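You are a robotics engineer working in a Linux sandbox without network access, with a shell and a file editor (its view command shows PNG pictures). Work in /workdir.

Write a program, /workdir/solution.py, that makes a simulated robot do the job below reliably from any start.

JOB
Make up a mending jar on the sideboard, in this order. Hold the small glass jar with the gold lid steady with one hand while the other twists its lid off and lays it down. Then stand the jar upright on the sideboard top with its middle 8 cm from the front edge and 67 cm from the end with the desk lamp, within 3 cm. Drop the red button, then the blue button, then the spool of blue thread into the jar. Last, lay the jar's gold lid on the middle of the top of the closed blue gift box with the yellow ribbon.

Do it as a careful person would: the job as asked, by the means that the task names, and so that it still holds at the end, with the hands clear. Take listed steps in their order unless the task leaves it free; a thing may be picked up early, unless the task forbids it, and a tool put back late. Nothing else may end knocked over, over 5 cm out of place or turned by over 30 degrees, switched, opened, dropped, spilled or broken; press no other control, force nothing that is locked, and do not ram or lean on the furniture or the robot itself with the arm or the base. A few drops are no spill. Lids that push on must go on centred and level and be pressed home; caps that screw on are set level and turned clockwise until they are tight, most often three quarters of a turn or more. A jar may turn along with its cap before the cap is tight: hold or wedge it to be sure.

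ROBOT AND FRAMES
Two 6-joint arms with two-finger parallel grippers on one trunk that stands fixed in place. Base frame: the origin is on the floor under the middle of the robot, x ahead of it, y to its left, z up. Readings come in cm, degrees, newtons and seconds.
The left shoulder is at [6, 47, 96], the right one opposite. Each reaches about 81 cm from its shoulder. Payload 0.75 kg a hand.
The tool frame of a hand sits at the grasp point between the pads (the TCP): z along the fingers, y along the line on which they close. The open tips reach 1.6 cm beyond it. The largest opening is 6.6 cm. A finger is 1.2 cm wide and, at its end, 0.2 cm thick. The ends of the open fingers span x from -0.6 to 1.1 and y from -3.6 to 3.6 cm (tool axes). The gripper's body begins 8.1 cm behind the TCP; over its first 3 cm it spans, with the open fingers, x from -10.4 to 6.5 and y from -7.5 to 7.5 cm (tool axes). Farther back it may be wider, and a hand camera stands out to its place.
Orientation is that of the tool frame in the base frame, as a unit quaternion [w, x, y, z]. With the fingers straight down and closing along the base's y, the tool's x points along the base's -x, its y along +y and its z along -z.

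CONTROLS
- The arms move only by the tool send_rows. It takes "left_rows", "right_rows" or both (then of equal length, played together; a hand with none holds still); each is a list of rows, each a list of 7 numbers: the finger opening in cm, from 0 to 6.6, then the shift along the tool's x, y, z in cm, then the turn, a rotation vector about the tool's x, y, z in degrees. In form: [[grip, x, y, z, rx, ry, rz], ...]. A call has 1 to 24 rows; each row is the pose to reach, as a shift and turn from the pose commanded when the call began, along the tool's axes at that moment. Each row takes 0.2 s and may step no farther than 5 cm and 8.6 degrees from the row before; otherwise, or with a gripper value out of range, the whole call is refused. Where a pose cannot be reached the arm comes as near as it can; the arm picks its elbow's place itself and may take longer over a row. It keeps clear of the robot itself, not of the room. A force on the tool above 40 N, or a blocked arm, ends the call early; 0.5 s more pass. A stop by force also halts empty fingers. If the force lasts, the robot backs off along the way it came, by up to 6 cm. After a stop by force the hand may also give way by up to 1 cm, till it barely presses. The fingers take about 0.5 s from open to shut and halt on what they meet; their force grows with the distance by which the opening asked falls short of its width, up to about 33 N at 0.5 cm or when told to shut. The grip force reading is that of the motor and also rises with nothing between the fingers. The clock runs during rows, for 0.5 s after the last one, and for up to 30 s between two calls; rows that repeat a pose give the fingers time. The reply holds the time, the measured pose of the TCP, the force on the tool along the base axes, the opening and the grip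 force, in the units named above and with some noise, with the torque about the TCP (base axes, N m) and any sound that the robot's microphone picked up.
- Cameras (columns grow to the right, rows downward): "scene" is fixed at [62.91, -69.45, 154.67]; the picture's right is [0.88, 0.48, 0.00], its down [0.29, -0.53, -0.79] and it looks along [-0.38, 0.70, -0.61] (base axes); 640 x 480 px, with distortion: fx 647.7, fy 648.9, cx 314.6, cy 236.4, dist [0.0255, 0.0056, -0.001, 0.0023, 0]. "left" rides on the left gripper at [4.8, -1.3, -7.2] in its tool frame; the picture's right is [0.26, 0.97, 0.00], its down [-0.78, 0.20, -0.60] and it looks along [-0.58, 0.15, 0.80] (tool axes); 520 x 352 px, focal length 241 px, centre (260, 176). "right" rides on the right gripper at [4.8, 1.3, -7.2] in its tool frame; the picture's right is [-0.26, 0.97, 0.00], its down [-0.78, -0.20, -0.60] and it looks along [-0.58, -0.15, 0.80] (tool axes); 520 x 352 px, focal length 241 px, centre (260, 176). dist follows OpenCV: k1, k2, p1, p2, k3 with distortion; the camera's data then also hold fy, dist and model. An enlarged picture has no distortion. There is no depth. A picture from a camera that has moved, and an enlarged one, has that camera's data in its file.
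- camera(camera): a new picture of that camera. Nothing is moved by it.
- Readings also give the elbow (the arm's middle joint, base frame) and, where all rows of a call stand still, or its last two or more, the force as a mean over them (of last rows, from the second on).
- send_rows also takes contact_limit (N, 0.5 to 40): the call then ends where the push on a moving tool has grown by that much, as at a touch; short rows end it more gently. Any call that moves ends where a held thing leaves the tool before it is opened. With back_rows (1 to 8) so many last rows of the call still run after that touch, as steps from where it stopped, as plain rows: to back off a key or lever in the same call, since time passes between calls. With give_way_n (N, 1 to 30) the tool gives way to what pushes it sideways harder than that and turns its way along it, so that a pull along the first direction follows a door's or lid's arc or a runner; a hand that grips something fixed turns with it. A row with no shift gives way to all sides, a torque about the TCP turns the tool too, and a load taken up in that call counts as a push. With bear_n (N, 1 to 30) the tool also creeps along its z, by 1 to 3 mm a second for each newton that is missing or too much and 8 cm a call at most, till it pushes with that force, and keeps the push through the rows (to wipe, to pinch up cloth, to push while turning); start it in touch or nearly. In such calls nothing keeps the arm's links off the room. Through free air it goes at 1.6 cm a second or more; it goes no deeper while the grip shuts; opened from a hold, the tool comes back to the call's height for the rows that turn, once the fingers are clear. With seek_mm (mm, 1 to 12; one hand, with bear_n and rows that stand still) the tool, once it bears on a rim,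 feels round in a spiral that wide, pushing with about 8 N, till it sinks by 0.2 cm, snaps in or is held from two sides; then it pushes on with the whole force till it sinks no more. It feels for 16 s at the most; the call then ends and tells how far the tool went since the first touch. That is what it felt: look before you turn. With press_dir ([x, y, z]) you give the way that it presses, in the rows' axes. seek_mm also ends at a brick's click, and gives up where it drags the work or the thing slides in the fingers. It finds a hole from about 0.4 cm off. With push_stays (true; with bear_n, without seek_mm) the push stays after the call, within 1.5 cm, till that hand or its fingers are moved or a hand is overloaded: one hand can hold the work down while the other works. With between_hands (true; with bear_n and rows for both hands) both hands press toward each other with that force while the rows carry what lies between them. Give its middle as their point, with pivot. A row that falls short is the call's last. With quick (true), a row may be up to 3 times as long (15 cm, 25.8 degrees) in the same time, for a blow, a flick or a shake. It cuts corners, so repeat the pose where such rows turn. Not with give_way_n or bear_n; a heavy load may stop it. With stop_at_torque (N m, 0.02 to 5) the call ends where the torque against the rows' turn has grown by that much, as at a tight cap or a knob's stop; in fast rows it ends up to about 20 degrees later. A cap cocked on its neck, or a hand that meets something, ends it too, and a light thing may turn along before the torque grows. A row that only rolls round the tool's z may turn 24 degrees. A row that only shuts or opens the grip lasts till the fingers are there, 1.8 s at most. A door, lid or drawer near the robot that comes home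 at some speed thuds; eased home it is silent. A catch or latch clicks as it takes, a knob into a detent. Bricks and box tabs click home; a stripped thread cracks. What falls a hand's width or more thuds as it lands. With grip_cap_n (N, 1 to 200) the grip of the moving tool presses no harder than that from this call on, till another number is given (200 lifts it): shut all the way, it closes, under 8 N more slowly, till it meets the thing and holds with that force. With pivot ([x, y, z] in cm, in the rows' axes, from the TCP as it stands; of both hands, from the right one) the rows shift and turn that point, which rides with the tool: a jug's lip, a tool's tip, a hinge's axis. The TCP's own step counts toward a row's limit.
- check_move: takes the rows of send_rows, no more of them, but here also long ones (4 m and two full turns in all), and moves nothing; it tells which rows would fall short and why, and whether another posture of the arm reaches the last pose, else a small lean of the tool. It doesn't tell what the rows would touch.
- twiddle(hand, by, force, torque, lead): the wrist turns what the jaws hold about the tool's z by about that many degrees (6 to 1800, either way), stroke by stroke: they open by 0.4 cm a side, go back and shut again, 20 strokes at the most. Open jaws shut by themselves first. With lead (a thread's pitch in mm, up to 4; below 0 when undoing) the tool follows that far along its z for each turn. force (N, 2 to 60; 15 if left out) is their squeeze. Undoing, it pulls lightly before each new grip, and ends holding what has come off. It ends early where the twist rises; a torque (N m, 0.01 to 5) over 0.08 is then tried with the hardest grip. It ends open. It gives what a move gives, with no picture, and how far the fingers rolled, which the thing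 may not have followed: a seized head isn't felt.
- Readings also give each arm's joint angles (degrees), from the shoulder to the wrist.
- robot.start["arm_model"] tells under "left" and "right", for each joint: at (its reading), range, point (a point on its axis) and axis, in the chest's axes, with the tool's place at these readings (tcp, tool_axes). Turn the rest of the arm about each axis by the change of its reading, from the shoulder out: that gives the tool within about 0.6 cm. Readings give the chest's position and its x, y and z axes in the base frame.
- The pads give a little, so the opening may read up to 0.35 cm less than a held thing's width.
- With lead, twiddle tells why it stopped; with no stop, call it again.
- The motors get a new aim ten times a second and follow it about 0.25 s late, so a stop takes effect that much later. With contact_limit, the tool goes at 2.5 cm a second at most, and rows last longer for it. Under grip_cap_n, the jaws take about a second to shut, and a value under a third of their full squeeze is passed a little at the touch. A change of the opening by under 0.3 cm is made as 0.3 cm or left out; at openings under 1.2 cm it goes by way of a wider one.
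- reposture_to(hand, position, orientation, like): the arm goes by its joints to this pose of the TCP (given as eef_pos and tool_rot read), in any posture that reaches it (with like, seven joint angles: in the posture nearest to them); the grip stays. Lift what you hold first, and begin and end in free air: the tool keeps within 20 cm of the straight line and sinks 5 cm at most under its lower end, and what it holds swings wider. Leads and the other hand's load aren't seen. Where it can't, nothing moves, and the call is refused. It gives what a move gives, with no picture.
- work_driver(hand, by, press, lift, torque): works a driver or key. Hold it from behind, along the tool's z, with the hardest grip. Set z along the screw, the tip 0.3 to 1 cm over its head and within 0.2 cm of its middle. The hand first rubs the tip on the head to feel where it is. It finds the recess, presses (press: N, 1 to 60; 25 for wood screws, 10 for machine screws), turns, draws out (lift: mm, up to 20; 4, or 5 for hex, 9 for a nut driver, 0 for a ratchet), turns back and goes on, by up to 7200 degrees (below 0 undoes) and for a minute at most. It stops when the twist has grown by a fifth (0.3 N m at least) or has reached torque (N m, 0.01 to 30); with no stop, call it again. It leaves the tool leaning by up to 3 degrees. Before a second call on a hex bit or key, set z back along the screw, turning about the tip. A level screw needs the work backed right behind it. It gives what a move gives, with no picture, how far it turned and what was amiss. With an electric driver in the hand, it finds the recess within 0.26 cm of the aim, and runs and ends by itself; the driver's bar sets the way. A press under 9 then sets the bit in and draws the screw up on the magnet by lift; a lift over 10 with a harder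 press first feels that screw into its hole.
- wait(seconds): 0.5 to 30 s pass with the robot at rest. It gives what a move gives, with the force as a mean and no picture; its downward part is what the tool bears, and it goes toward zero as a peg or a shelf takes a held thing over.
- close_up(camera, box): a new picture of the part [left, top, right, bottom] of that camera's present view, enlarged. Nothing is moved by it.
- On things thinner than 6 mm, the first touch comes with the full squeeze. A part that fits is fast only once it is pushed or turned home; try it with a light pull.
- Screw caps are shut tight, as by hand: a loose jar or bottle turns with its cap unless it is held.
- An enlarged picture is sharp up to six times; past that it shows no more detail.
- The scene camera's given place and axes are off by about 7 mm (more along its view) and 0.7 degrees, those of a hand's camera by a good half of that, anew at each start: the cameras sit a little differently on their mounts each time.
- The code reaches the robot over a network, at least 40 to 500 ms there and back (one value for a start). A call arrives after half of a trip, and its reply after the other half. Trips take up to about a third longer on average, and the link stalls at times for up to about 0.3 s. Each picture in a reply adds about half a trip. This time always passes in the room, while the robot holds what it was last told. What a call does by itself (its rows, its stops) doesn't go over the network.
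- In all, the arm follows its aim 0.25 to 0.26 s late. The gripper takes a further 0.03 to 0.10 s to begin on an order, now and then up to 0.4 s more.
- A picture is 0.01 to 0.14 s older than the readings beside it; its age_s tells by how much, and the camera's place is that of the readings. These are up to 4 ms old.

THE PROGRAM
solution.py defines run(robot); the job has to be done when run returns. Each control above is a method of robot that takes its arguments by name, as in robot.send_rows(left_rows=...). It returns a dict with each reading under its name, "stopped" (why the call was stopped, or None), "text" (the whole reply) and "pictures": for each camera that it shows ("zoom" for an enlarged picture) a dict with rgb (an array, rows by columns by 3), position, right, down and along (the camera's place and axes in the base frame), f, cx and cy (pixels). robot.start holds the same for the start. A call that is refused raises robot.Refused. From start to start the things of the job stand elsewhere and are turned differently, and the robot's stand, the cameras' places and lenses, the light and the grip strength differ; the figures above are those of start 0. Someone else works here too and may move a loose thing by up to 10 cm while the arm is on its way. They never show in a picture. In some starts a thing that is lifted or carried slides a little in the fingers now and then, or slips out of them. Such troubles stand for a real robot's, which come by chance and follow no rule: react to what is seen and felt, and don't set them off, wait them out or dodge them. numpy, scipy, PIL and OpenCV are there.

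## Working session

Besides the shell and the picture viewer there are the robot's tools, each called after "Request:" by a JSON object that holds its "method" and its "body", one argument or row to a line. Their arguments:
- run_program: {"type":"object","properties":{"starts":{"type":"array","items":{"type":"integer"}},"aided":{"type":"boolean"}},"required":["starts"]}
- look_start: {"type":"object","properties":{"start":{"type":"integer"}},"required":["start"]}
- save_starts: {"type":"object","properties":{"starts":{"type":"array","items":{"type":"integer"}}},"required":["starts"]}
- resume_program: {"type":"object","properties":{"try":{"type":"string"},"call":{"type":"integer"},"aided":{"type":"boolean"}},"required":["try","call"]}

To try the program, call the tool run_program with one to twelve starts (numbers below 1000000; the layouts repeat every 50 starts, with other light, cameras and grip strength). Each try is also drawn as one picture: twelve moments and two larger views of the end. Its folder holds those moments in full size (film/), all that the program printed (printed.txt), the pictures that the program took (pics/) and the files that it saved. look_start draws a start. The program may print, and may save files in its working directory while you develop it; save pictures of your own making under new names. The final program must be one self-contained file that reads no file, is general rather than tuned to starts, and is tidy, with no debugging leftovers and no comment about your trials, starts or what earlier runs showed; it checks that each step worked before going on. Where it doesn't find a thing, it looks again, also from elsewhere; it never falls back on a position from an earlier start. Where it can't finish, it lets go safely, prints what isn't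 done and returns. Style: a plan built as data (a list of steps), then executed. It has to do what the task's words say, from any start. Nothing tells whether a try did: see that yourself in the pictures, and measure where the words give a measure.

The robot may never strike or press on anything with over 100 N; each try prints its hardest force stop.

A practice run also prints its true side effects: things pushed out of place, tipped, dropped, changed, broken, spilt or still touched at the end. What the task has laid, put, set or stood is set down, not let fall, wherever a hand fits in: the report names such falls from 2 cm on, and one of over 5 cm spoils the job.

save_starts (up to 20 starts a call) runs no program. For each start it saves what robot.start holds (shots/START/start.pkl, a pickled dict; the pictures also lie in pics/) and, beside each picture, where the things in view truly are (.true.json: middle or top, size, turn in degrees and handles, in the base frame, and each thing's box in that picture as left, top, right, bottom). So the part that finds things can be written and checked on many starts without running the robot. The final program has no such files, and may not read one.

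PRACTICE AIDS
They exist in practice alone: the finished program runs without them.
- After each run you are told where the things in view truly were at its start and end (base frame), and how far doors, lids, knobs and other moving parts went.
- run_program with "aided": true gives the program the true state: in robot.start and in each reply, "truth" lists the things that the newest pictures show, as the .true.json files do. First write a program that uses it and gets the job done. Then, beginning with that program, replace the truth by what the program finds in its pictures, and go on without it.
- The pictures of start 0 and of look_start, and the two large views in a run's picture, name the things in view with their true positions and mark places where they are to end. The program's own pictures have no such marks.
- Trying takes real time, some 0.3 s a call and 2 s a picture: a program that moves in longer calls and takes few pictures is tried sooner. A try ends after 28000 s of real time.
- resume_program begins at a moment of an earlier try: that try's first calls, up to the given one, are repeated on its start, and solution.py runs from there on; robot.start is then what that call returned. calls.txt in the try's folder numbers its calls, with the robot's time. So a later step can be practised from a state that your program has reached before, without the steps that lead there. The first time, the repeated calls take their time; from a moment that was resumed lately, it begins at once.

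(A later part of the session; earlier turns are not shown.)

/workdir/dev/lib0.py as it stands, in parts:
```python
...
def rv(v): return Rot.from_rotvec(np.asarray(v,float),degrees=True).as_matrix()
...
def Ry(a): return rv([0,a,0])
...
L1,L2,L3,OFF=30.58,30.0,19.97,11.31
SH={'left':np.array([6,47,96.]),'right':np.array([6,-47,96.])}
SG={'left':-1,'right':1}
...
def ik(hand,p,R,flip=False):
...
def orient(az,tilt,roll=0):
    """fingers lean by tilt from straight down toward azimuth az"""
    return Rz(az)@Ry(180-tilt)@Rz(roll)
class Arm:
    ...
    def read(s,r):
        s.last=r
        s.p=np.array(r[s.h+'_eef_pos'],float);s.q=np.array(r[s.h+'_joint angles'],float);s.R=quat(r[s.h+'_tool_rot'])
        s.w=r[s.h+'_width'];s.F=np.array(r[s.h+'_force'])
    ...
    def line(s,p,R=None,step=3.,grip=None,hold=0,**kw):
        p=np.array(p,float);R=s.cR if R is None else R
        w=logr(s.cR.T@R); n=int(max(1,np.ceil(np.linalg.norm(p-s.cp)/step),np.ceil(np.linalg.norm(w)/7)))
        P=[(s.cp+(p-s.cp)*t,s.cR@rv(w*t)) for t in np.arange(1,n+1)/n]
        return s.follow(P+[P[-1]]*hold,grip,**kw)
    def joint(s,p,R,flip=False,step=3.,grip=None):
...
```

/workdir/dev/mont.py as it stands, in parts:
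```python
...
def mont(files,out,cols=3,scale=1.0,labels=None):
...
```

View /workdir/dev/m1.png

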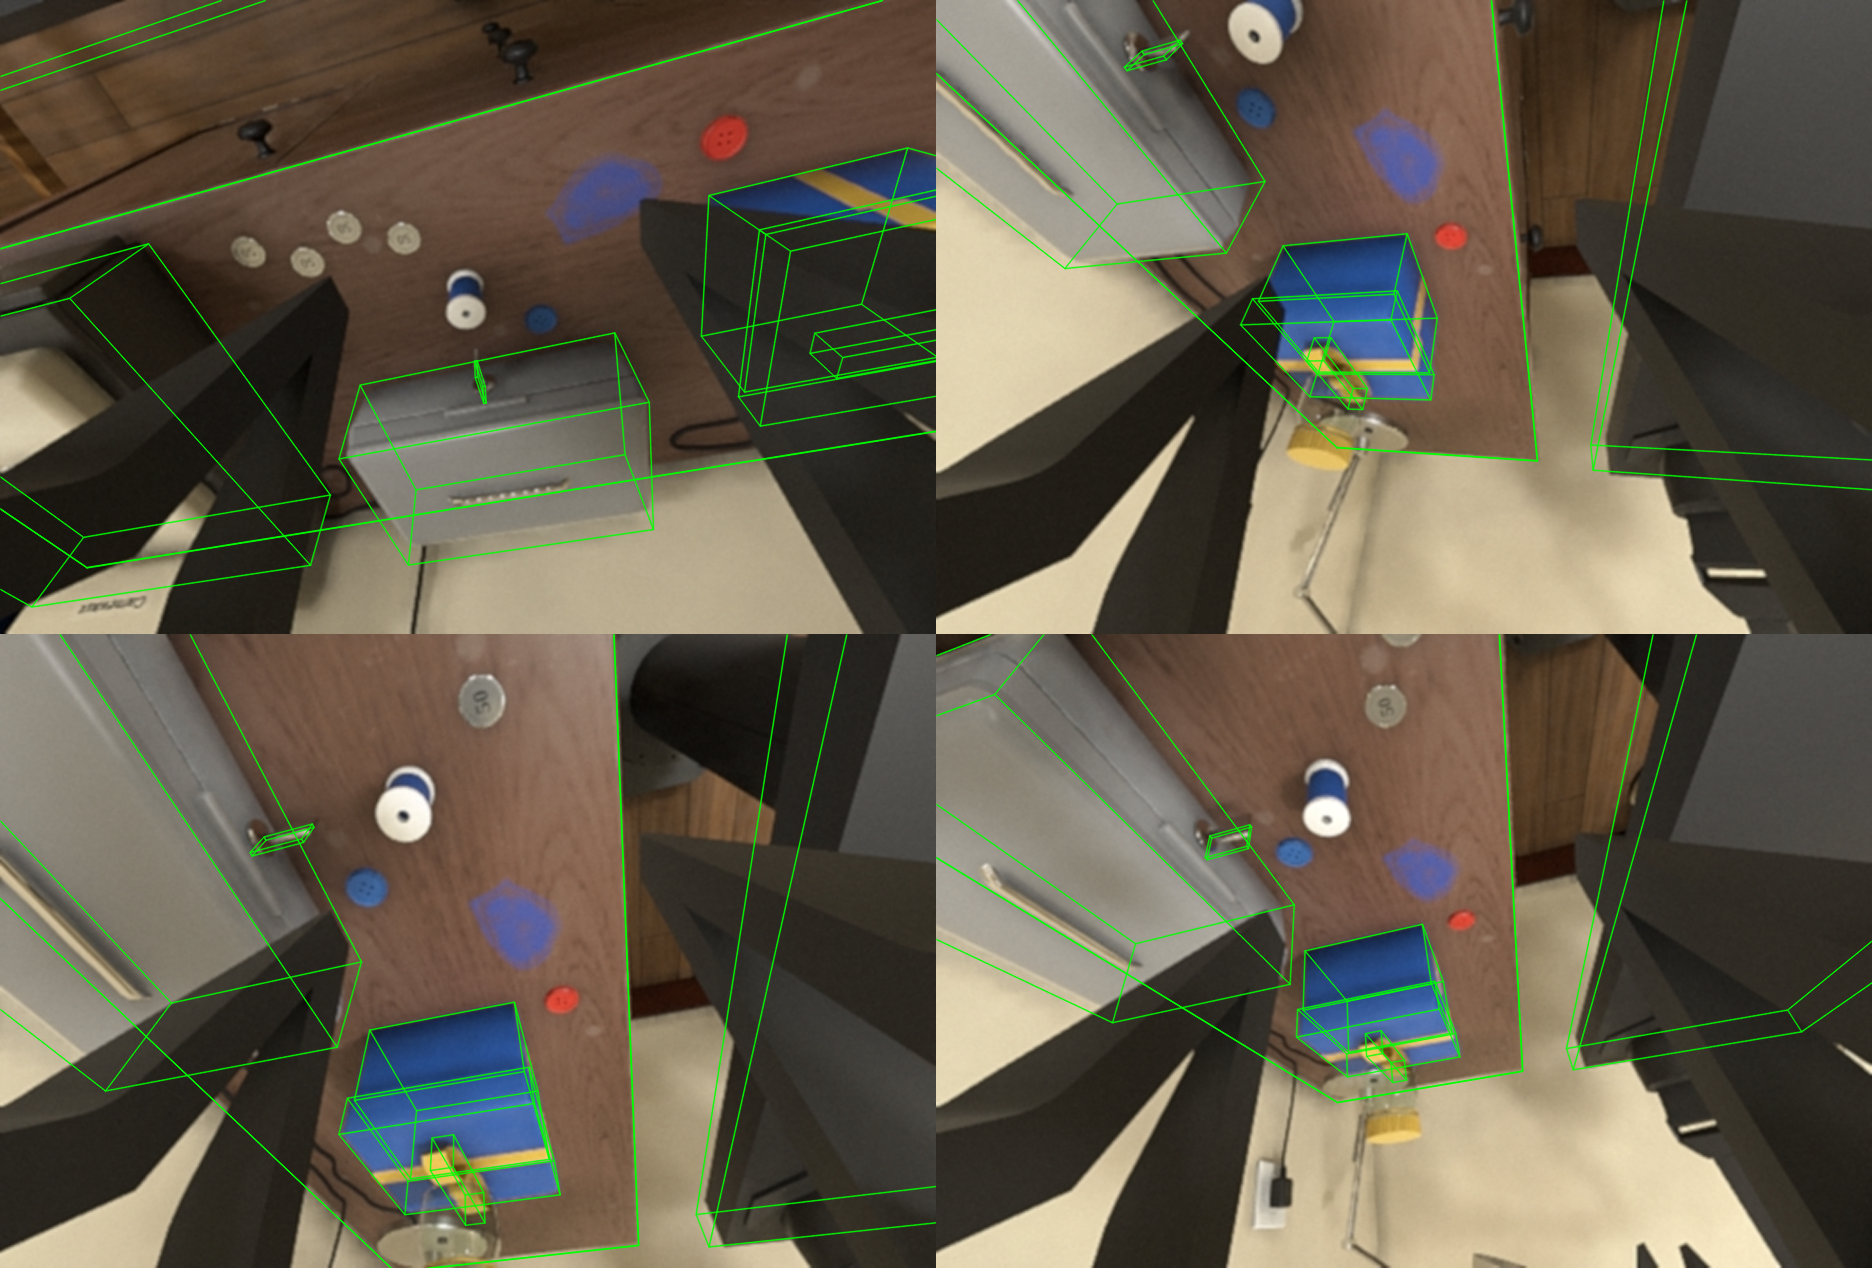

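```bash
cd /workdir
cat > dev/truth.py <<'E'
import json,pickle,numpy as np
def layout(s):
    T={}
    for c in ['scene','left','right']:
        for t in json.load(open(f'/workdir/shots/{s}/pics/000_{c}.true.json'))['things']:
            T[(t['name'],tuple(t.get('centre',t.get('top'))))]=t
    J=np.array([k[1] for k in T if k[0]=='small honey jar'][0])
    B=[np.array(k[1]) for k in T if k[0]=='coat button']
    return dict(J=J,red=B[0],blue=B[1],spool=np.array([k[1] for k in T if k[0]=='thread spool'][0]))
STARTS=[s for s in range(30) if s!=18]
E
cat > dev/search.py <<'E'
exec(open('/workdir/dev/lib0.py').read())
import sys; sys.path.insert(0,'dev'); from truth import *
def boxpts(lo,hi,d=.7):
    g=np.stack(np.meshgrid(*[np.linspace(a,b,max(2,int((b-a)/d)+1)) for a,b in zip(lo,hi)],indexing='ij'),-1)
    m=np.zeros(g.shape[:3],bool); m[[0,-1]]=m[:,[0,-1]]=m[:,:,[0,-1]]=True
    return g[m]
def cloud(hand,w):
    P=[]
    for z in np.arange(1.55,-7.7,-.6):
        k=min(1,(1.55-z)/6.55); x0,x1=-.3-2.2*k,.85+1.5*k; y0,y1=w/2+.55*k,w/2+.2+2.4*k
        for s in(-1,1): P+=[(x,s*y,z) for x in np.linspace(x0,x1,4) for y in(y0,y1)]
    P=[np.array(P),boxpts((-2.7,-7.5,-10.4),(2.2,7.5,-7.8),.9),boxpts((-2.3,-2.5,-20),(2.3,2.5,-10.4),1.5),boxpts((-4.4,-1.5,-13.5),(-2.7,1.5,-8.8),1.2)]
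    P.append(boxpts((-.8,-.8,-1.6),(.8,.8,0),.8)@Ry(-36).T+[4.8,1.3*SG[hand],-7.2])
    P.append(boxpts((-2.3,-2.4,-2.6),(2.3,2.4,0),1.1)@Ry(25).T+[-8.45,0,-10.5])
    return np.concatenate(P)
def sdf(P,B):
    d=np.full(P.shape[:-1],99.)
    for lo,hi in B:
        q=np.maximum(lo-P,P-hi); d=np.minimum(d,np.linalg.norm(np.maximum(q,0),axis=-1)+np.minimum(q.max(-1),0))
    return d
def obstacles(J):
    o=np.array([J[0],J[1],0])
    return [(o+a,o+b) for a,b in [((-6.95,-6.95,87.1),(6.95,6.95,89.9)),((-6.55,-6.55,80),(6.55,6.55,87.1)),((-.8,-4.7,90),(.8,4.7,92.3)),((4.4,-38,70),(21,-14,88)),((1,-26.2,83.3),(4.4,-25.8,85.2)),((-13.5,-82,70),(19.5,-48,94)),((26.5,-99,0),(40,99,200)),((-10.8,-16.8,70),(-5.2,-11.2,86.4))]]
if __name__=='__main__':
  for s in STARTS:
    l=layout(s);J=l['J']
    for k in('red','blue'):
        B=obstacles(J)+[(l['spool']-[1.4,1.4,9],l['spool']+[1.4,1.4,2.2])]; res=[]
        for hand in('left','right'):
            C=cloud(hand,4.0)
            for az in range(-180,180,10):
                for t in range(-40,56,5):
                    R=orient(az,t); tip=np.array([.25+.6*np.clip(t/15,-1,1),0,1.55]); p=np.array([*l[k][:2],80])-R@tip
                    d=np.linalg.norm(p-R@[0,0,L3]-SH[hand])
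                    if d>59.8: continue
                    P=p+C@R.T
                    c=min(sdf(P,B).min(),(P[C[:,2]<-4][:,2]-80).min()); res.append((round(c,1),hand,az,t,round(d,1)))
        sc=lambda r:min(r[0],2)-abs(r[3])/40
        b1=max([r for r in res if r[4]<57.5] or [(-9,0,0,0,0)],key=sc);b2=max(res or [(-9,0,0,0,0)],key=lambda r:r[0])
        if b1[0]<1.8 or abs(b1[3])>20: print(s,k,(l[k]-J)[:2],*b1,' | ',*b2)
E
time python3 dev/search.py
```

```text
1 blue [  0.9 -12.4] -0.2 right -140 -15 57.2  |  -0.2 right -150 -30 52.5
3 red [  0.9 -10. ] -0.3 right -130 -30 56.8  |  -0.1 right 60 25 59.2
5 red [  1.5 -13.9] -0.0 right -40 0 54.6  |  0.4 right -150 -20 47.6
6 red [  1.8 -19. ] 1.1 right -170 -20 55.8  |  1.4 right -180 -15 57.9
6 blue [  1. -30.] 1.4 right -150 -25 45.5  |  1.5 right -150 -40 40.6
7 red [ -2.9 -24.7] 1.1 right 110 -5 48.1  |  1.3 right 110 -15 49.4
7 blue [ -1.6 -13.4] 0.1 right -40 -15 56.6  |  0.1 right -40 -15 56.6
8 red [ -2.6 -11.9] -0.4 left 40 5 56.0  |  -0.0 right 140 30 57.2
9 red [12.1 -9.1] 0.6 left -70 10 57.4  |  1.1 left -120 50 59.3
12 blue [  0.4 -18.4] 1.4 right 0 5 53.0  |  1.6 right -180 -15 50.3
13 red [11.2 -4.1] -0.5 right 80 45 56.1  |  -0.5 right 80 45 56.1
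14 red [10.  -4.2] -1.3 left 140 -15 57.1  |  -1.1 left -180 -10 59.6
16 red [ -1.1 -10.8] -0.1 left 60 10 56.2  |  -0.0 left 60 15 56.7
19 blue [ -0.5 -13.1] -0.4 right 80 25 57.3  |  0.1 right 90 20 59.5
20 blue [  0.6 -31.4] 2.0 right -160 -25 37.7  |  2.6 right 10 45 32.8
21 blue [  0.3 -26.6] 1.8 right -140 -30 41.2  |  2.1 right 30 45 37.3
22 red [12.  -8.4] 0.9 left 0 10 57.2  |  1.0 left -120 50 58.9
23 red [-10.5  -5.9] 2.0 left 160 -30 40.9  |  2.4 left -20 40 38.9
23 blue [  1.2 -20.1] 1.4 right -170 -15 52.7  |  1.4 right -170 -15 52.7
24 red [  0.8 -18.3] 1.3 right -170 -15 57.1  |  1.5 right -180 -15 57.7
24 blue [-12.   -7.5] 1.9 left -30 25 45.0  |  2.5 left -40 45 38.3
25 red [ -1.4 -11.2] -0.3 right -150 -25 56.7  |  -0.3 right -150 -25 56.7
25 blue [ -0.3 -16.4] 0.3 right -180 -20 57.1  |  1.3 right -180 -10 59.5
26 red [  0.7 -25.6] 1.3 right 0 5 52.6  |  1.4 right 10 15 49.4
26 blue [  1.5 -15.1] 0.8 right -170 -15 56.3  |  0.9 right -170 -20 54.8
28 blue [  0.7 -26.3] 1.7 right 0 10 57.1  |  2.0 right 20 45 45.8
29 red [-9.5 -2.6] 1.9 left 0 25 46.8  |  2.1 left 0 40 44.7
real	0m27.645s
user	0m27.555s
sys	0m0.050s
```

```bash
cd /workdir; cat > dev/search2.py <<'E'
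exec(open('/workdir/dev/search.py').read().split("if __name__")[0].replace('-7.8),.9','-8.1),.9').replace('-10.4','-10.7').replace('-10.5]','-10.7]'))
def clear(P,B,cyls):
    d=sdf(P,B)
    for c,r,z in cyls:
        a=np.hypot(P[...,0]-c[0],P[...,1]-c[1])-r;b=P[...,2]-z
        d=np.minimum(d,np.hypot(np.maximum(a,0),np.maximum(b,0))+np.minimum(np.maximum(a,b),0))
    return d
for s,k in [(1,'blue'),(3,'red'),(5,'red'),(7,'blue'),(8,'red'),(9,'red'),(13,'red'),(14,'red'),(16,'red'),(19,'blue'),(22,'red'),(25,'red'),(25,'blue'),(26,'blue')]:
    l=layout(s);J=l['J']; B=obstacles(J)[:-1]
    out=[]
    for mode,jar in(('pinch',1),('pinch',0),('drag',1)):
        cyls=[(l['spool'],1.4,84.3)]+([(J[:2]+[-8,-14],2.8,86.4)] if jar else []); res=[]
        for hand in('left','right'):
            C=cloud(hand,3.6 if mode=='pinch' else 0)[::2]; tips=np.array([[x,y,1.55] for x in(-.3,.85) for y in(-.2,.2)])
            if mode=='pinch': O=[((az,t,0),orient(az,t)) for az in range(-180,180,5) for t in range(-45,61,5)]
            else: O=[((az,t,r),orient(az,t,r)) for az in range(-180,180,15) for t in range(0,61,10) for r in range(-180,180,15)]
            Rs=np.array([o[1] for o in O])
            if mode=='pinch': tip=np.array([[.25+.6*np.clip(o[0][1]/15,-1,1),0,1.55] for o in O])
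            else: tip=tips[np.argmin(Rs[:,2]@tips.T,1)]
            p=np.array([*l[k][:2],80+.5*(mode=='drag')])-np.einsum('nij,nj->ni',Rs,tip)
            d=np.linalg.norm(p-Rs[:,:,2]*L3-SH[hand],axis=1)
            for i in np.nonzero(d<59)[0]:
                P=p[i]+C@Rs[i].T
                res.append((round(min(clear(P,B,cyls).min(),(P[C[:,2]<-4][:,2]-80).min()),1),hand[0],O[i][0],round(d[i],1)))
        out.append(max(res,key=lambda r:r[0]))
    print(s,k,(l[k]-J)[:2],' | '.join(' '.join(map(str,o)) for o in out))
E
time python3 dev/search2.py
```

```text
1 blue [  0.9 -12.4] 1.3 r (55, 30, 0) 52.2 | 1.9 r (40, 45, 0) 47.8 | 2.3 r (60, 20, 90) 55.2
3 red [  0.9 -10. ] 0.8 r (60, 30, 0) 57.5 | 1.2 r (-135, -40, 0) 53.7 | 1.5 r (60, 30, 75) 57.4
5 red [  1.5 -13.9] 1.1 r (-160, -20, 0) 48.0 | 1.6 r (20, 50, 0) 39.9 | 2.2 r (30, 10, 150) 51.3
7 blue [ -1.6 -13.4] 1.2 r (105, 0, 0) 56.3 | 3.4 r (-140, -35, 0) 44.1 | 2.5 r (60, 10, -45) 53.2
8 red [ -2.6 -11.9] 0.8 r (115, 20, 0) 54.5 | 2.9 l (-135, -30, 0) 58.5 | 2.0 r (105, 20, -15) 53.5
9 red [12.1 -9.1] 1.5 l (-10, 5, 0) 58.8 | 1.5 l (-10, 5, 0) 58.8 | 2.8 l (-120, 40, 45) 58.6
13 red [11.2 -4.1] -0.2 r (80, 40, 0) 57.3 | -0.2 r (80, 40, 0) 57.3 | 1.2 l (-105, 50, -60) 57.2
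14 red [10.  -4.2] -0.9 l (-80, 15, 0) 58.9 | -0.9 l (-80, 15, 0) 58.9 | 0.1 l (-105, 50, 60) 57.2
16 red [ -1.1 -10.8] 1.0 l (75, 15, 0) 57.8 | 2.5 r (50, 45, 0) 51.6 | 2.0 l (60, 20, -15) 57.3
19 blue [ -0.5 -13.1] 1.2 r (65, 25, 0) 56.2 | 3.0 r (-140, -35, 0) 52.1 | 2.2 r (75, 20, -45) 58.1
22 red [12.  -8.4] 1.5 l (0, 5, 0) 58.4 | 1.5 l (0, 5, 0) 58.4 | 2.7 l (-120, 40, 45) 58.2
25 red [ -1.4 -11.2] 0.5 r (75, 25, 0) 57.6 | 2.8 r (50, 40, 0) 51.6 | 1.7 r (60, 20, -30) 58.5
25 blue [ -0.3 -16.4] 2.2 r (50, 20, 0) 55.4 | 3.2 r (20, 35, 0) 51.4 | 3.0 r (15, 10, 75) 58.8
26 blue [  1.5 -15.1] 1.4 r (-170, -20, 0) 54.8 | 1.7 r (-170, -40, 0) 49.4 | 2.4 r (0, 10, 75) 57.8
real	0m21.566s
user	0m21.529s
sys	0m0.068s
```

```bash
cd /workdir
python3 - <<'E'
import pickle,sys,cv2,numpy as np
sys.path.insert(0,'dev'); from mont import mont; from truth import *
from collections import Counter
C=Counter()
for s in STARTS:
    P=pickle.load(open(f'shots/{s}/start.pkl','rb'))['pictures']
    for c,p in P.items(): C[(c,p.get('model'),p['rgb'].shape,None if c=='scene' else (p['f'],p['cx'],p['cy']))]+=1
print(C)
LOG=pickle.load(open('runs/006_start24/log.pkl','rb'))
ims=[(255*(e['pic']['rgb'][...,::-1]/255.)**.6).astype(np.uint8) for e in LOG if e['cam']=='right']
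mont([ims[i] for i in(0,3,5)],'dev/m1.png',3,1.2)
E
```

```text
Counter({('scene', 'radial', (480, 640, 3), None): 29, ('right', None, (352, 520, 3), (240.9, 260.0, 176.0)): 29, ('left', None, (352, 520, 3), (240.9, 260.0, 176.0)): 29})
```

View /workdir/dev/m1.png

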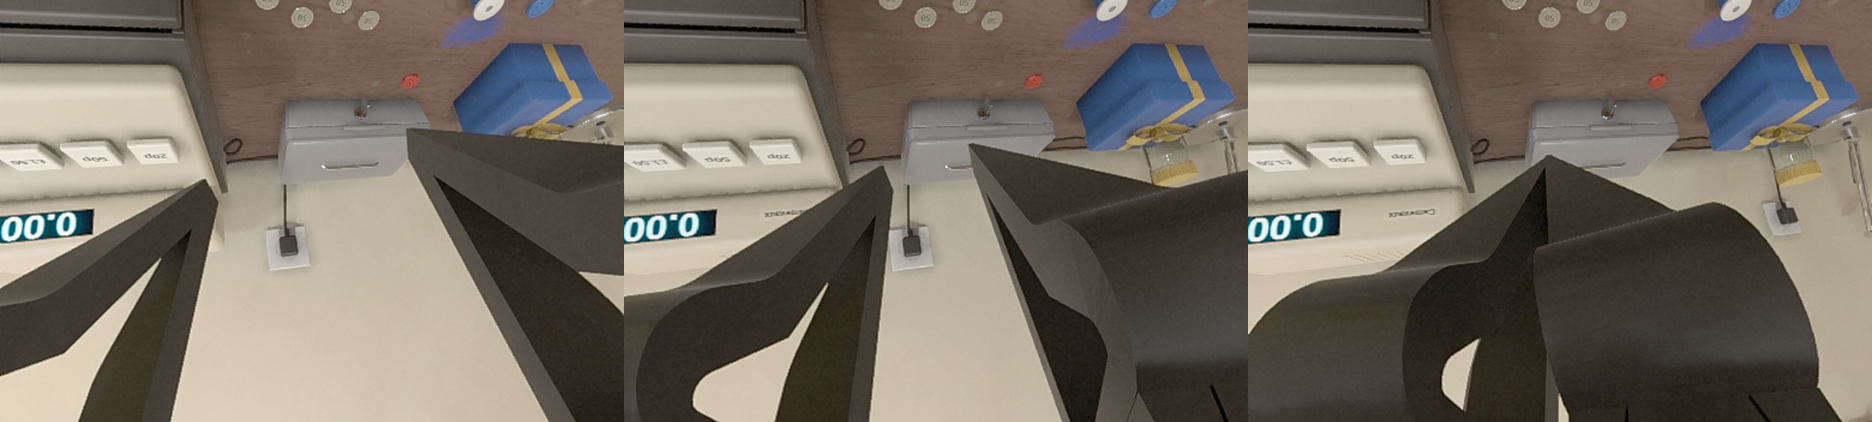

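```bash
cd /workdir; cat > dev/e3.py <<'E'
def run(robot):
    L,R=Arm(robot,'left'),Arm(robot,'right'); A=[L,R]; D=[]
    rng=np.random.default_rng(0)
    def rec(a,tag):
        c=[ik(a.h,a.cp,a.cR,f) for f in (False,True)]; qc=min(c,key=lambda q:np.abs(q-a.q).sum())
        m=[ik(a.h,a.p,a.R,f) for f in (False,True)]; qm=min(m,key=lambda q:np.abs(q-a.q).sum())
        D.append(dict(tag=tag,h=a.h,t=a.last['time_s'],qc=qc,q=a.q,qm=qm,cp=a.cp,p=a.p,cR=a.cR,R=a.R,F=a.F))
    def wait(a,s):
        a.read(robot.wait(seconds=s));rec(a,'wait')
    L.joint([20,30,115],orient(-40,10))
    for a,p,M in ((R,[36,-12,100],orient(45,15)),(L,[30,5,102],orient(-55,80))):
        a.joint(p,M,flip=a is L);rec(a,'go')
        for s in(.5,1,2,4): wait(a,s)
        for d in ([0,0,-1],[0,0,1],[1,0,0],[-1,0,0]):
            for i in range(6):
                a.line(a.cp+np.array(d)*.4);rec(a,'step%s'%d)
            wait(a,1)
        for i in range(14):
            a.line(p+rng.normal(size=3)*[2,2,1.5],rv(rng.normal(size=3)*5)@M,step=rng.choice([.5,1.5,3]));rec(a,'rand');wait(a,.5)
        if a is R: R.joint([22,-35,112],orient(20,10))
    pickle.dump(D,open('log.pkl','wb'))
E
cat dev/lib0.py dev/e3.py > solution.py
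```

```text
(no output)
```

Request:
{"method": "run_program", "body": {
  "starts": [0]
}}

```text
start 0: the program ran to its end; ended at 165 s after 124 calls; force stops 0; side effects: none; picture: runs/007_start0/film.png
truly, at the start (base frame, cm): small honey jar middle [50.0, 13.0, 95.5], turned -90.0 degrees; coat button middle [35.6, -0.2, 80.2], turned 148.0 degrees; jar small top [50.0, 13.0, 92.7], turned -90.0 degrees; coat button middle [41.6, -7.3, 80.2], turned 0.0 degrees; thread spool middle [45.6, -16.4, 82.1], turned 152.0 degrees; small honey jar lid middle [50.0, 13.0, 98.2], turned -90.0 degrees; gift box lid middle [50.0, 13.0, 89.7], turned -90.0 degrees; fifty pence till key middle [46.0, -46.4, 93.4], slid to -0.0 (shut 0.0, open 0.4); one pound fifty till key middle [46.0, -52.0, 93.4], slid to -0.0 (shut 0.0, open 0.4); twenty pence till key middle [46.0, -40.8, 93.4], slid to -0.0 (shut 0.0, open 0.4); clear till key middle [46.0, -57.6, 93.4], slid to -0.0 (shut 0.0, open 0.4); cash till key middle [46.0, -63.2, 93.4], slid to -0.0 (shut 0.0, open 0.4); shop till middle [53.0, -52.0, 90.2], turned -90.0 degrees; till drawer middle [47.6, -52.0, 83.2], slid to 0.0 (shut 0.0, open 15.0); gift box middle [50.0, 13.0, 84.8], turned -90.0 degrees; coin middle [39.0, -28.0, 80.1], turned -90.0 degrees
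truly, at the end (base frame, cm): small honey jar middle [50.0, 13.0, 95.5], turned -90.0 degrees; coat button middle [35.6, -0.2, 80.2], turned 148.0 degrees; jar small top [50.0, 13.0, 92.7], turned -90.0 degrees; coat button middle [41.6, -7.3, 80.2], turned 0.0 degrees; thread spool middle [45.6, -16.4, 82.1], turned 152.0 degrees; small honey jar lid middle [50.0, 13.0, 98.2], turned -90.0 degrees; gift box lid middle [50.0, 13.0, 89.7], turned -90.0 degrees; gift box middle [50.0, 13.0, 84.8], turned -90.0 degrees; twenty pence till key middle [46.0, -40.8, 93.4], slid to -0.0 (shut 0.0, open 0.4); coin middle [41.0, -16.0, 80.1], turned -90.0 degrees; coin middle [39.0, -20.0, 80.1], turned -90.0 degrees; cash box key middle [53.9, -13.1, 83.6], turned to 0.0 degrees (shut 0.0, open 90.0); coin middle [39.0, -28.0, 80.1], turned -90.0 degrees; clear till key middle [46.0, -57.6, 93.4], slid to -0.0 (shut 0.0, open 0.4); coin middle [41.0, -24.0, 80.1], turned -90.0 degrees; cash till key middle [46.0, -63.2, 93.4], slid to -0.0 (shut 0.0, open 0.4)
truly, parts that move: fifty pence till key slides from 0 (shut) to 4 (open) mm: -0 at the start, -0 to -0 on the way, -0 at the end; one pound fifty till key slides from 0 (shut) to 4 (open) mm: -0 at the start, -0 to -0 on the way, -0 at the end; twenty pence till key slides from 0 (shut) to 4 (open) mm: -0 at the start, -0 to -0 on the way, -0 at the end; clear till key slides from 0 (shut) to 4 (open) mm: -0 at the start, -0 to -0 on the way, -0 at the end; cash till key slides from 0 (shut) to 4 (open) mm: -0 at the start, -0 to -0 on the way, -0 at the end; till drawer slides from 0 (shut) to 150 (open) mm: 0 at the start, 0 to 0 on the way, 0 at the end; cash box key turns from 0 (shut) to 90 (open) degrees: 0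 at the start, 0 to 0 on the way, 0 at the end; cash box lid turns from 0 (shut) to 105 (open) degrees: -0 at the start, -0 to -0 on the way, -0 at the end
```

```bash
cd /workdir; python3 - <<'E'
import pickle,numpy as np
np.set_printoptions(precision=2,suppress=True,linewidth=200,floatmode='fixed',sign=' ')
D=pickle.load(open('runs/007_start0/log.pkl','rb')); k=[0,1,3,4,5,6]
prev=None
for i,d in enumerate(D):
    if d['h']=='right' and i<47 or d['h']=='left' and (d['tag']in('go',) or i>len(D)-15):
        print(d['h'][0],d['tag'][:12].ljust(12),'%5.1f'%d['t'],'dp',d['p']-d['cp'],'dq',(d['qm']-d['qc'])[k],'move',(d['qc']-prev['qc'])[k].round(1) if prev and d['tag']!='wait' else '')
    prev=d
E
```

```text
r go             5.9 dp [ 0.06 -0.41 -0.26] dq [-0.15  0.11  0.21 -0.60  0.57  0.22] move 
r wait           7.1 dp [ 0.08 -0.30 -0.27] dq [-0.05  0.24  0.07 -0.67  0.49  0.23] move 
r wait           8.8 dp [ 0.10 -0.26 -0.24] dq [-0.04  0.31 -0.09 -0.67  0.57  0.25] move 
r wait          11.5 dp [ 0.12 -0.21 -0.20] dq [ 0.01  0.33 -0.18 -0.74  0.54  0.32] move 
r wait          16.1 dp [ 0.15 -0.14 -0.19] dq [ 0.02  0.37 -0.23 -0.69  0.40  0.31] move 
r step[0, 0, -  17.0 dp [ 0.25 -0.03  0.20] dq [ 0.06  0.24 -0.71 -0.82  0.55  0.34] move [ 0.00  0.10  0.60 -0.00 -0.70  0.00]
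r step[0, 0, -  17.8 dp [ 0.24 -0.03  0.23] dq [ 0.05  0.12 -0.58 -0.77  0.39  0.33] move [ 0.00  0.10  0.60 -0.00 -0.70  0.00]
r step[0, 0, -  18.7 dp [ 0.21 -0.05  0.21] dq [ 0.04  0.11 -0.55 -0.73  0.46  0.42] move [ 0.00  0.20  0.60 -0.00 -0.70  0.00]
r step[0, 0, -  19.6 dp [ 0.20 -0.06  0.18] dq [ 0.02  0.00 -0.32 -0.66  0.19  0.28] move [ 0.00  0.20  0.60 -0.00 -0.70  0.00]
r step[0, 0, -  20.5 dp [ 0.23 -0.02  0.34] dq [ 0.04  0.11 -0.82 -0.72  0.73  0.32] move [ 0.00  0.20  0.50 -0.00 -0.70  0.00]
r step[0, 0, -  21.4 dp [ 0.21 -0.06  0.42] dq [ 0.00 -0.10 -0.65 -0.65  0.62  0.27] move [ 0.00  0.20  0.50 -0.00 -0.70  0.00]
r wait          23.0 dp [ 0.17 -0.07  0.34] dq [ 0.09 -0.10 -0.51 -0.80  0.53  0.41] move 
r step[0, 0, 1  23.9 dp [ 0.13 -0.11 -0.11] dq [ 0.07  0.21 -0.11 -0.73  0.18  0.37] move [ 0.00 -0.20 -0.50  0.00  0.70 -0.00]
r step[0, 0, 1  24.8 dp [-0.06 -0.21 -0.52] dq [ 0.18  0.32  0.44 -0.76  0.04  0.54] move [ 0.00 -0.20 -0.50  0.00  0.70 -0.00]
r step[0, 0, 1  25.6 dp [-0.10 -0.33 -0.88] dq [ 0.14  0.49  0.85 -0.79 -0.12  0.52] move [ 0.00 -0.20 -0.60  0.00  0.70 -0.00]
r step[0, 0, 1  26.5 dp [-0.11 -0.32 -1.10] dq [ 0.18  0.67  1.00 -0.86 -0.29  0.63] move [ 0.00 -0.20 -0.60  0.00  0.70 -0.00]
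r step[0, 0, 1  27.4 dp [-0.09 -0.28 -1.13] dq [ 0.18  0.80  0.86 -0.81 -0.18  0.70] move [ 0.00 -0.10 -0.60  0.00  0.70 -0.00]
r step[0, 0, 1  28.3 dp [-0.05 -0.24 -1.17] dq [ 0.17  0.90  0.79 -0.80 -0.21  0.68] move [ 0.00 -0.10 -0.60  0.00  0.70 -0.00]
r wait          29.9 dp [-0.03 -0.19 -1.06] dq [ 0.22  0.89  0.60 -0.87 -0.12  0.75] move 
r step[1, 0, 0  30.8 dp [-0.16 -0.10 -0.65] dq [ 0.43  0.39  0.58 -0.92 -0.11  0.82] move [-0.40  0.50 -0.70  0.10  0.20 -0.50]
r step[1, 0, 0  31.7 dp [-0.20 -0.13 -0.23] dq [ 0.50 -0.12  0.57 -1.06 -0.04  0.90] move [-0.40  0.50 -0.70  0.10  0.20 -0.50]
r step[1, 0, 0  32.6 dp [-0.16 -0.04 -0.22] dq [ 0.50  0.10  0.22 -0.98  0.17  0.72] move [-0.40  0.50 -0.70  0.10  0.20 -0.50]
r step[1, 0, 0  33.4 dp [-0.14 -0.09 -0.20] dq [ 0.41 -0.05  0.41 -0.93 -0.03  0.77] move [-0.40  0.50 -0.70  0.10  0.20 -0.40]
r step[1, 0, 0  34.3 dp [-0.17 -0.17 -0.35] dq [ 0.37 -0.00  0.59 -0.92 -0.01  0.73] move [-0.40  0.50 -0.70  0.10  0.20 -0.40]
r step[1, 0, 0  35.2 dp [-0.20 -0.18 -0.27] dq [ 0.41 -0.15  0.66 -0.99 -0.05  0.78] move [-0.40  0.50 -0.70  0.10  0.20 -0.40]
r wait          36.9 dp [-0.16 -0.15 -0.23] dq [ 0.37 -0.16  0.63 -0.92 -0.15  0.73] move 
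r step[-1, 0,   37.8 dp [ 0.18 -0.09 -0.23] dq [ 0.09  0.37 -0.12 -0.84  0.07  0.42] move [ 0.40 -0.50  0.70 -0.10 -0.20  0.40]
r step[-1, 0,   38.6 dp [ 0.24  0.00 -0.43] dq [ 0.02  0.89 -0.55 -0.61  0.38  0.39] move [ 0.40 -0.50  0.70 -0.10 -0.20  0.40]
r step[-1, 0,   39.5 dp [ 0.30  0.09 -0.72] dq [ 0.06  1.44 -0.83 -0.66  0.53  0.34] move [ 0.40 -0.50  0.70 -0.10 -0.20  0.40]
r step[-1, 0,   40.4 dp [ 0.33 -0.02 -1.23] dq [-0.05  1.91 -0.61 -0.69  0.52  0.29] move [ 0.40 -0.50  0.70 -0.10 -0.20  0.50]
r step[-1, 0,   41.3 dp [ 0.42  0.03 -1.49] dq [-0.11  2.35 -0.75 -0.66  0.48  0.23] move [ 0.40 -0.50  0.70 -0.10 -0.20  0.50]
r step[-1, 0,   42.1 dp [ 0.40  0.01 -1.41] dq [-0.09  2.20 -0.66 -0.70  0.44  0.27] move [ 0.40 -0.50  0.70 -0.10 -0.20  0.50]
r wait          43.8 dp [ 0.38  0.00 -1.42] dq [-0.08  2.17 -0.59 -0.71  0.41  0.28] move 
r rand          44.7 dp [ 0.29  0.06 -1.42] dq [-0.04  2.33 -0.89 -0.44  0.94  0.40] move [ 0.10 -1.70  0.90 -1.30 -1.40 -1.60]
r wait          45.8 dp [ 0.28  0.04 -1.42] dq [-0.01  2.33 -0.88 -0.54  1.00  0.36] move 
r rand          47.1 dp [-0.18 -0.06 -0.02] dq [ 0.24 -0.13  0.21 -0.28  0.24 -0.08] move [-1.10  4.70 -1.70 -3.30  2.40 13.20]
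r wait          48.3 dp [-0.11 -0.10 -0.01] dq [ 0.13 -0.11  0.15 -0.25  0.25 -0.20] move 
r rand          49.6 dp [ 0.20  0.01 -1.23] dq [ 0.13  1.91 -0.43 -0.75  0.43  0.53] move [  0.40  -6.10   7.10   2.20  -3.30 -13.90]
r wait          50.7 dp [ 0.16  0.02 -1.23] dq [ 0.09  1.90 -0.43 -0.54  0.47  0.16] move 
r rand          52.2 dp [ 0.04 -0.36 -0.15] dq [ 0.06 -0.07  0.27 -0.98  0.40  0.25] move [  1.10   8.10 -11.60   7.30   4.10   1.40]
r wait          53.4 dp [ 0.01 -0.30 -0.12] dq [ 0.14 -0.02  0.15 -1.00  0.47  0.34] move 
r rand          54.4 dp [ 0.32  0.16 -1.25] dq [-0.24  2.26 -0.88  0.18  0.55 -0.32] move [  1.20 -11.40  16.10  -9.60 -10.10   5.20]
r wait          55.6 dp [ 0.26  0.07 -1.26] dq [-0.02  1.87 -0.23 -0.48 -0.06  0.07] move 
r rand          57.9 dp [-0.18 -0.15 -0.36] dq [ 0.33 -0.16  0.91 -0.72 -0.42  0.56] move [ -1.70   9.40 -16.30   3.10  12.70  -8.40]
r wait          59.1 dp [-0.15 -0.12 -0.35] dq [ 0.33 -0.08  0.77 -0.71 -0.37  0.55] move 
r rand          61.3 dp [ 0.27 -0.01 -1.36] dq [ 0.11  1.91 -0.44 -0.90  0.45  0.19] move [-9.20 -4.20  3.50 12.60 -2.50 -8.40]
r wait          62.5 dp [ 0.26 -0.03 -1.36] dq [ 0.05  1.85 -0.34 -0.76  0.39  0.09] move 
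l go            87.1 dp [ 0.31 -0.00  0.67] dq [-0.37 -0.55 -0.63  0.12  0.74 -0.09] move [  15.80  -17.60   59.20   13.20 -115.90  -16.50]
l rand         145.8 dp [-0.43  0.36  0.10] dq [ 0.41 -0.98  0.96  1.18  0.03 -1.20] move [ -6.30   9.20 -12.90 -18.20   6.10  17.60]
l wait         147.0 dp [-0.40  0.31  0.13] dq [ 0.36 -0.93  0.80  1.09  0.20 -1.23] move 
l rand         150.2 dp [-0.15 -0.23  0.06] dq [ 0.46 -0.03 -0.31  0.54  0.52 -0.33] move [ -6.00  -0.80  17.10 -29.60 -24.80  28.60]
l wait         151.4 dp [-0.16 -0.20  0.03] dq [ 0.49 -0.05 -0.24  0.68  0.51 -0.49] move 
l rand         152.9 dp [ 0.10  0.03 -1.07] dq [-0.02  1.32  0.25  0.44 -0.62 -0.27] move [ 0.70 -2.40 -0.50 -4.00  8.90 -0.70]
l wait         154.0 dp [-0.12 -0.04 -1.15] dq [-0.02  1.27  0.30 -0.57 -0.40  0.33] move 
l rand         155.3 dp [-0.10  0.29  0.16] dq [-0.14 -0.81  0.57 -0.22  0.44 -0.05] move [  2.00   5.70  -0.40  10.10 -11.70   1.10]
l wait         156.4 dp [-0.06  0.28  0.18] dq [-0.12 -0.69  0.52 -0.05  0.18  0.02] move 
l rand         158.9 dp [ 0.16 -0.09 -0.57] dq [-0.33  0.83 -0.12 -0.58  0.15  0.26] move [  6.60  -9.80   4.60  26.20   5.40 -32.40]
l wait         160.0 dp [ 0.14 -0.06 -0.58] dq [-0.26  0.80 -0.07 -0.38  0.11  0.05] move 
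l rand         161.1 dp [-0.17  0.14 -1.15] dq [ 0.28  0.93  0.79  0.51 -0.65 -0.34] move [ -7.30  -1.20  -7.20 -10.80  20.40   9.10]
l wait         162.3 dp [-0.15  0.03 -1.03] dq [ 0.27  0.90  0.46  0.50 -0.23 -0.55] move 
l rand         163.5 dp [ 0.24 -0.08  0.88] dq [-0.21 -1.08 -0.67  0.17  1.21 -0.41] move [  3.10   3.70   9.30 -15.40 -18.20  14.20]
l wait         164.7 dp [ 0.10 -0.14  0.79] dq [ 0.05 -0.99 -0.63  0.38  1.19 -0.56] move 
```

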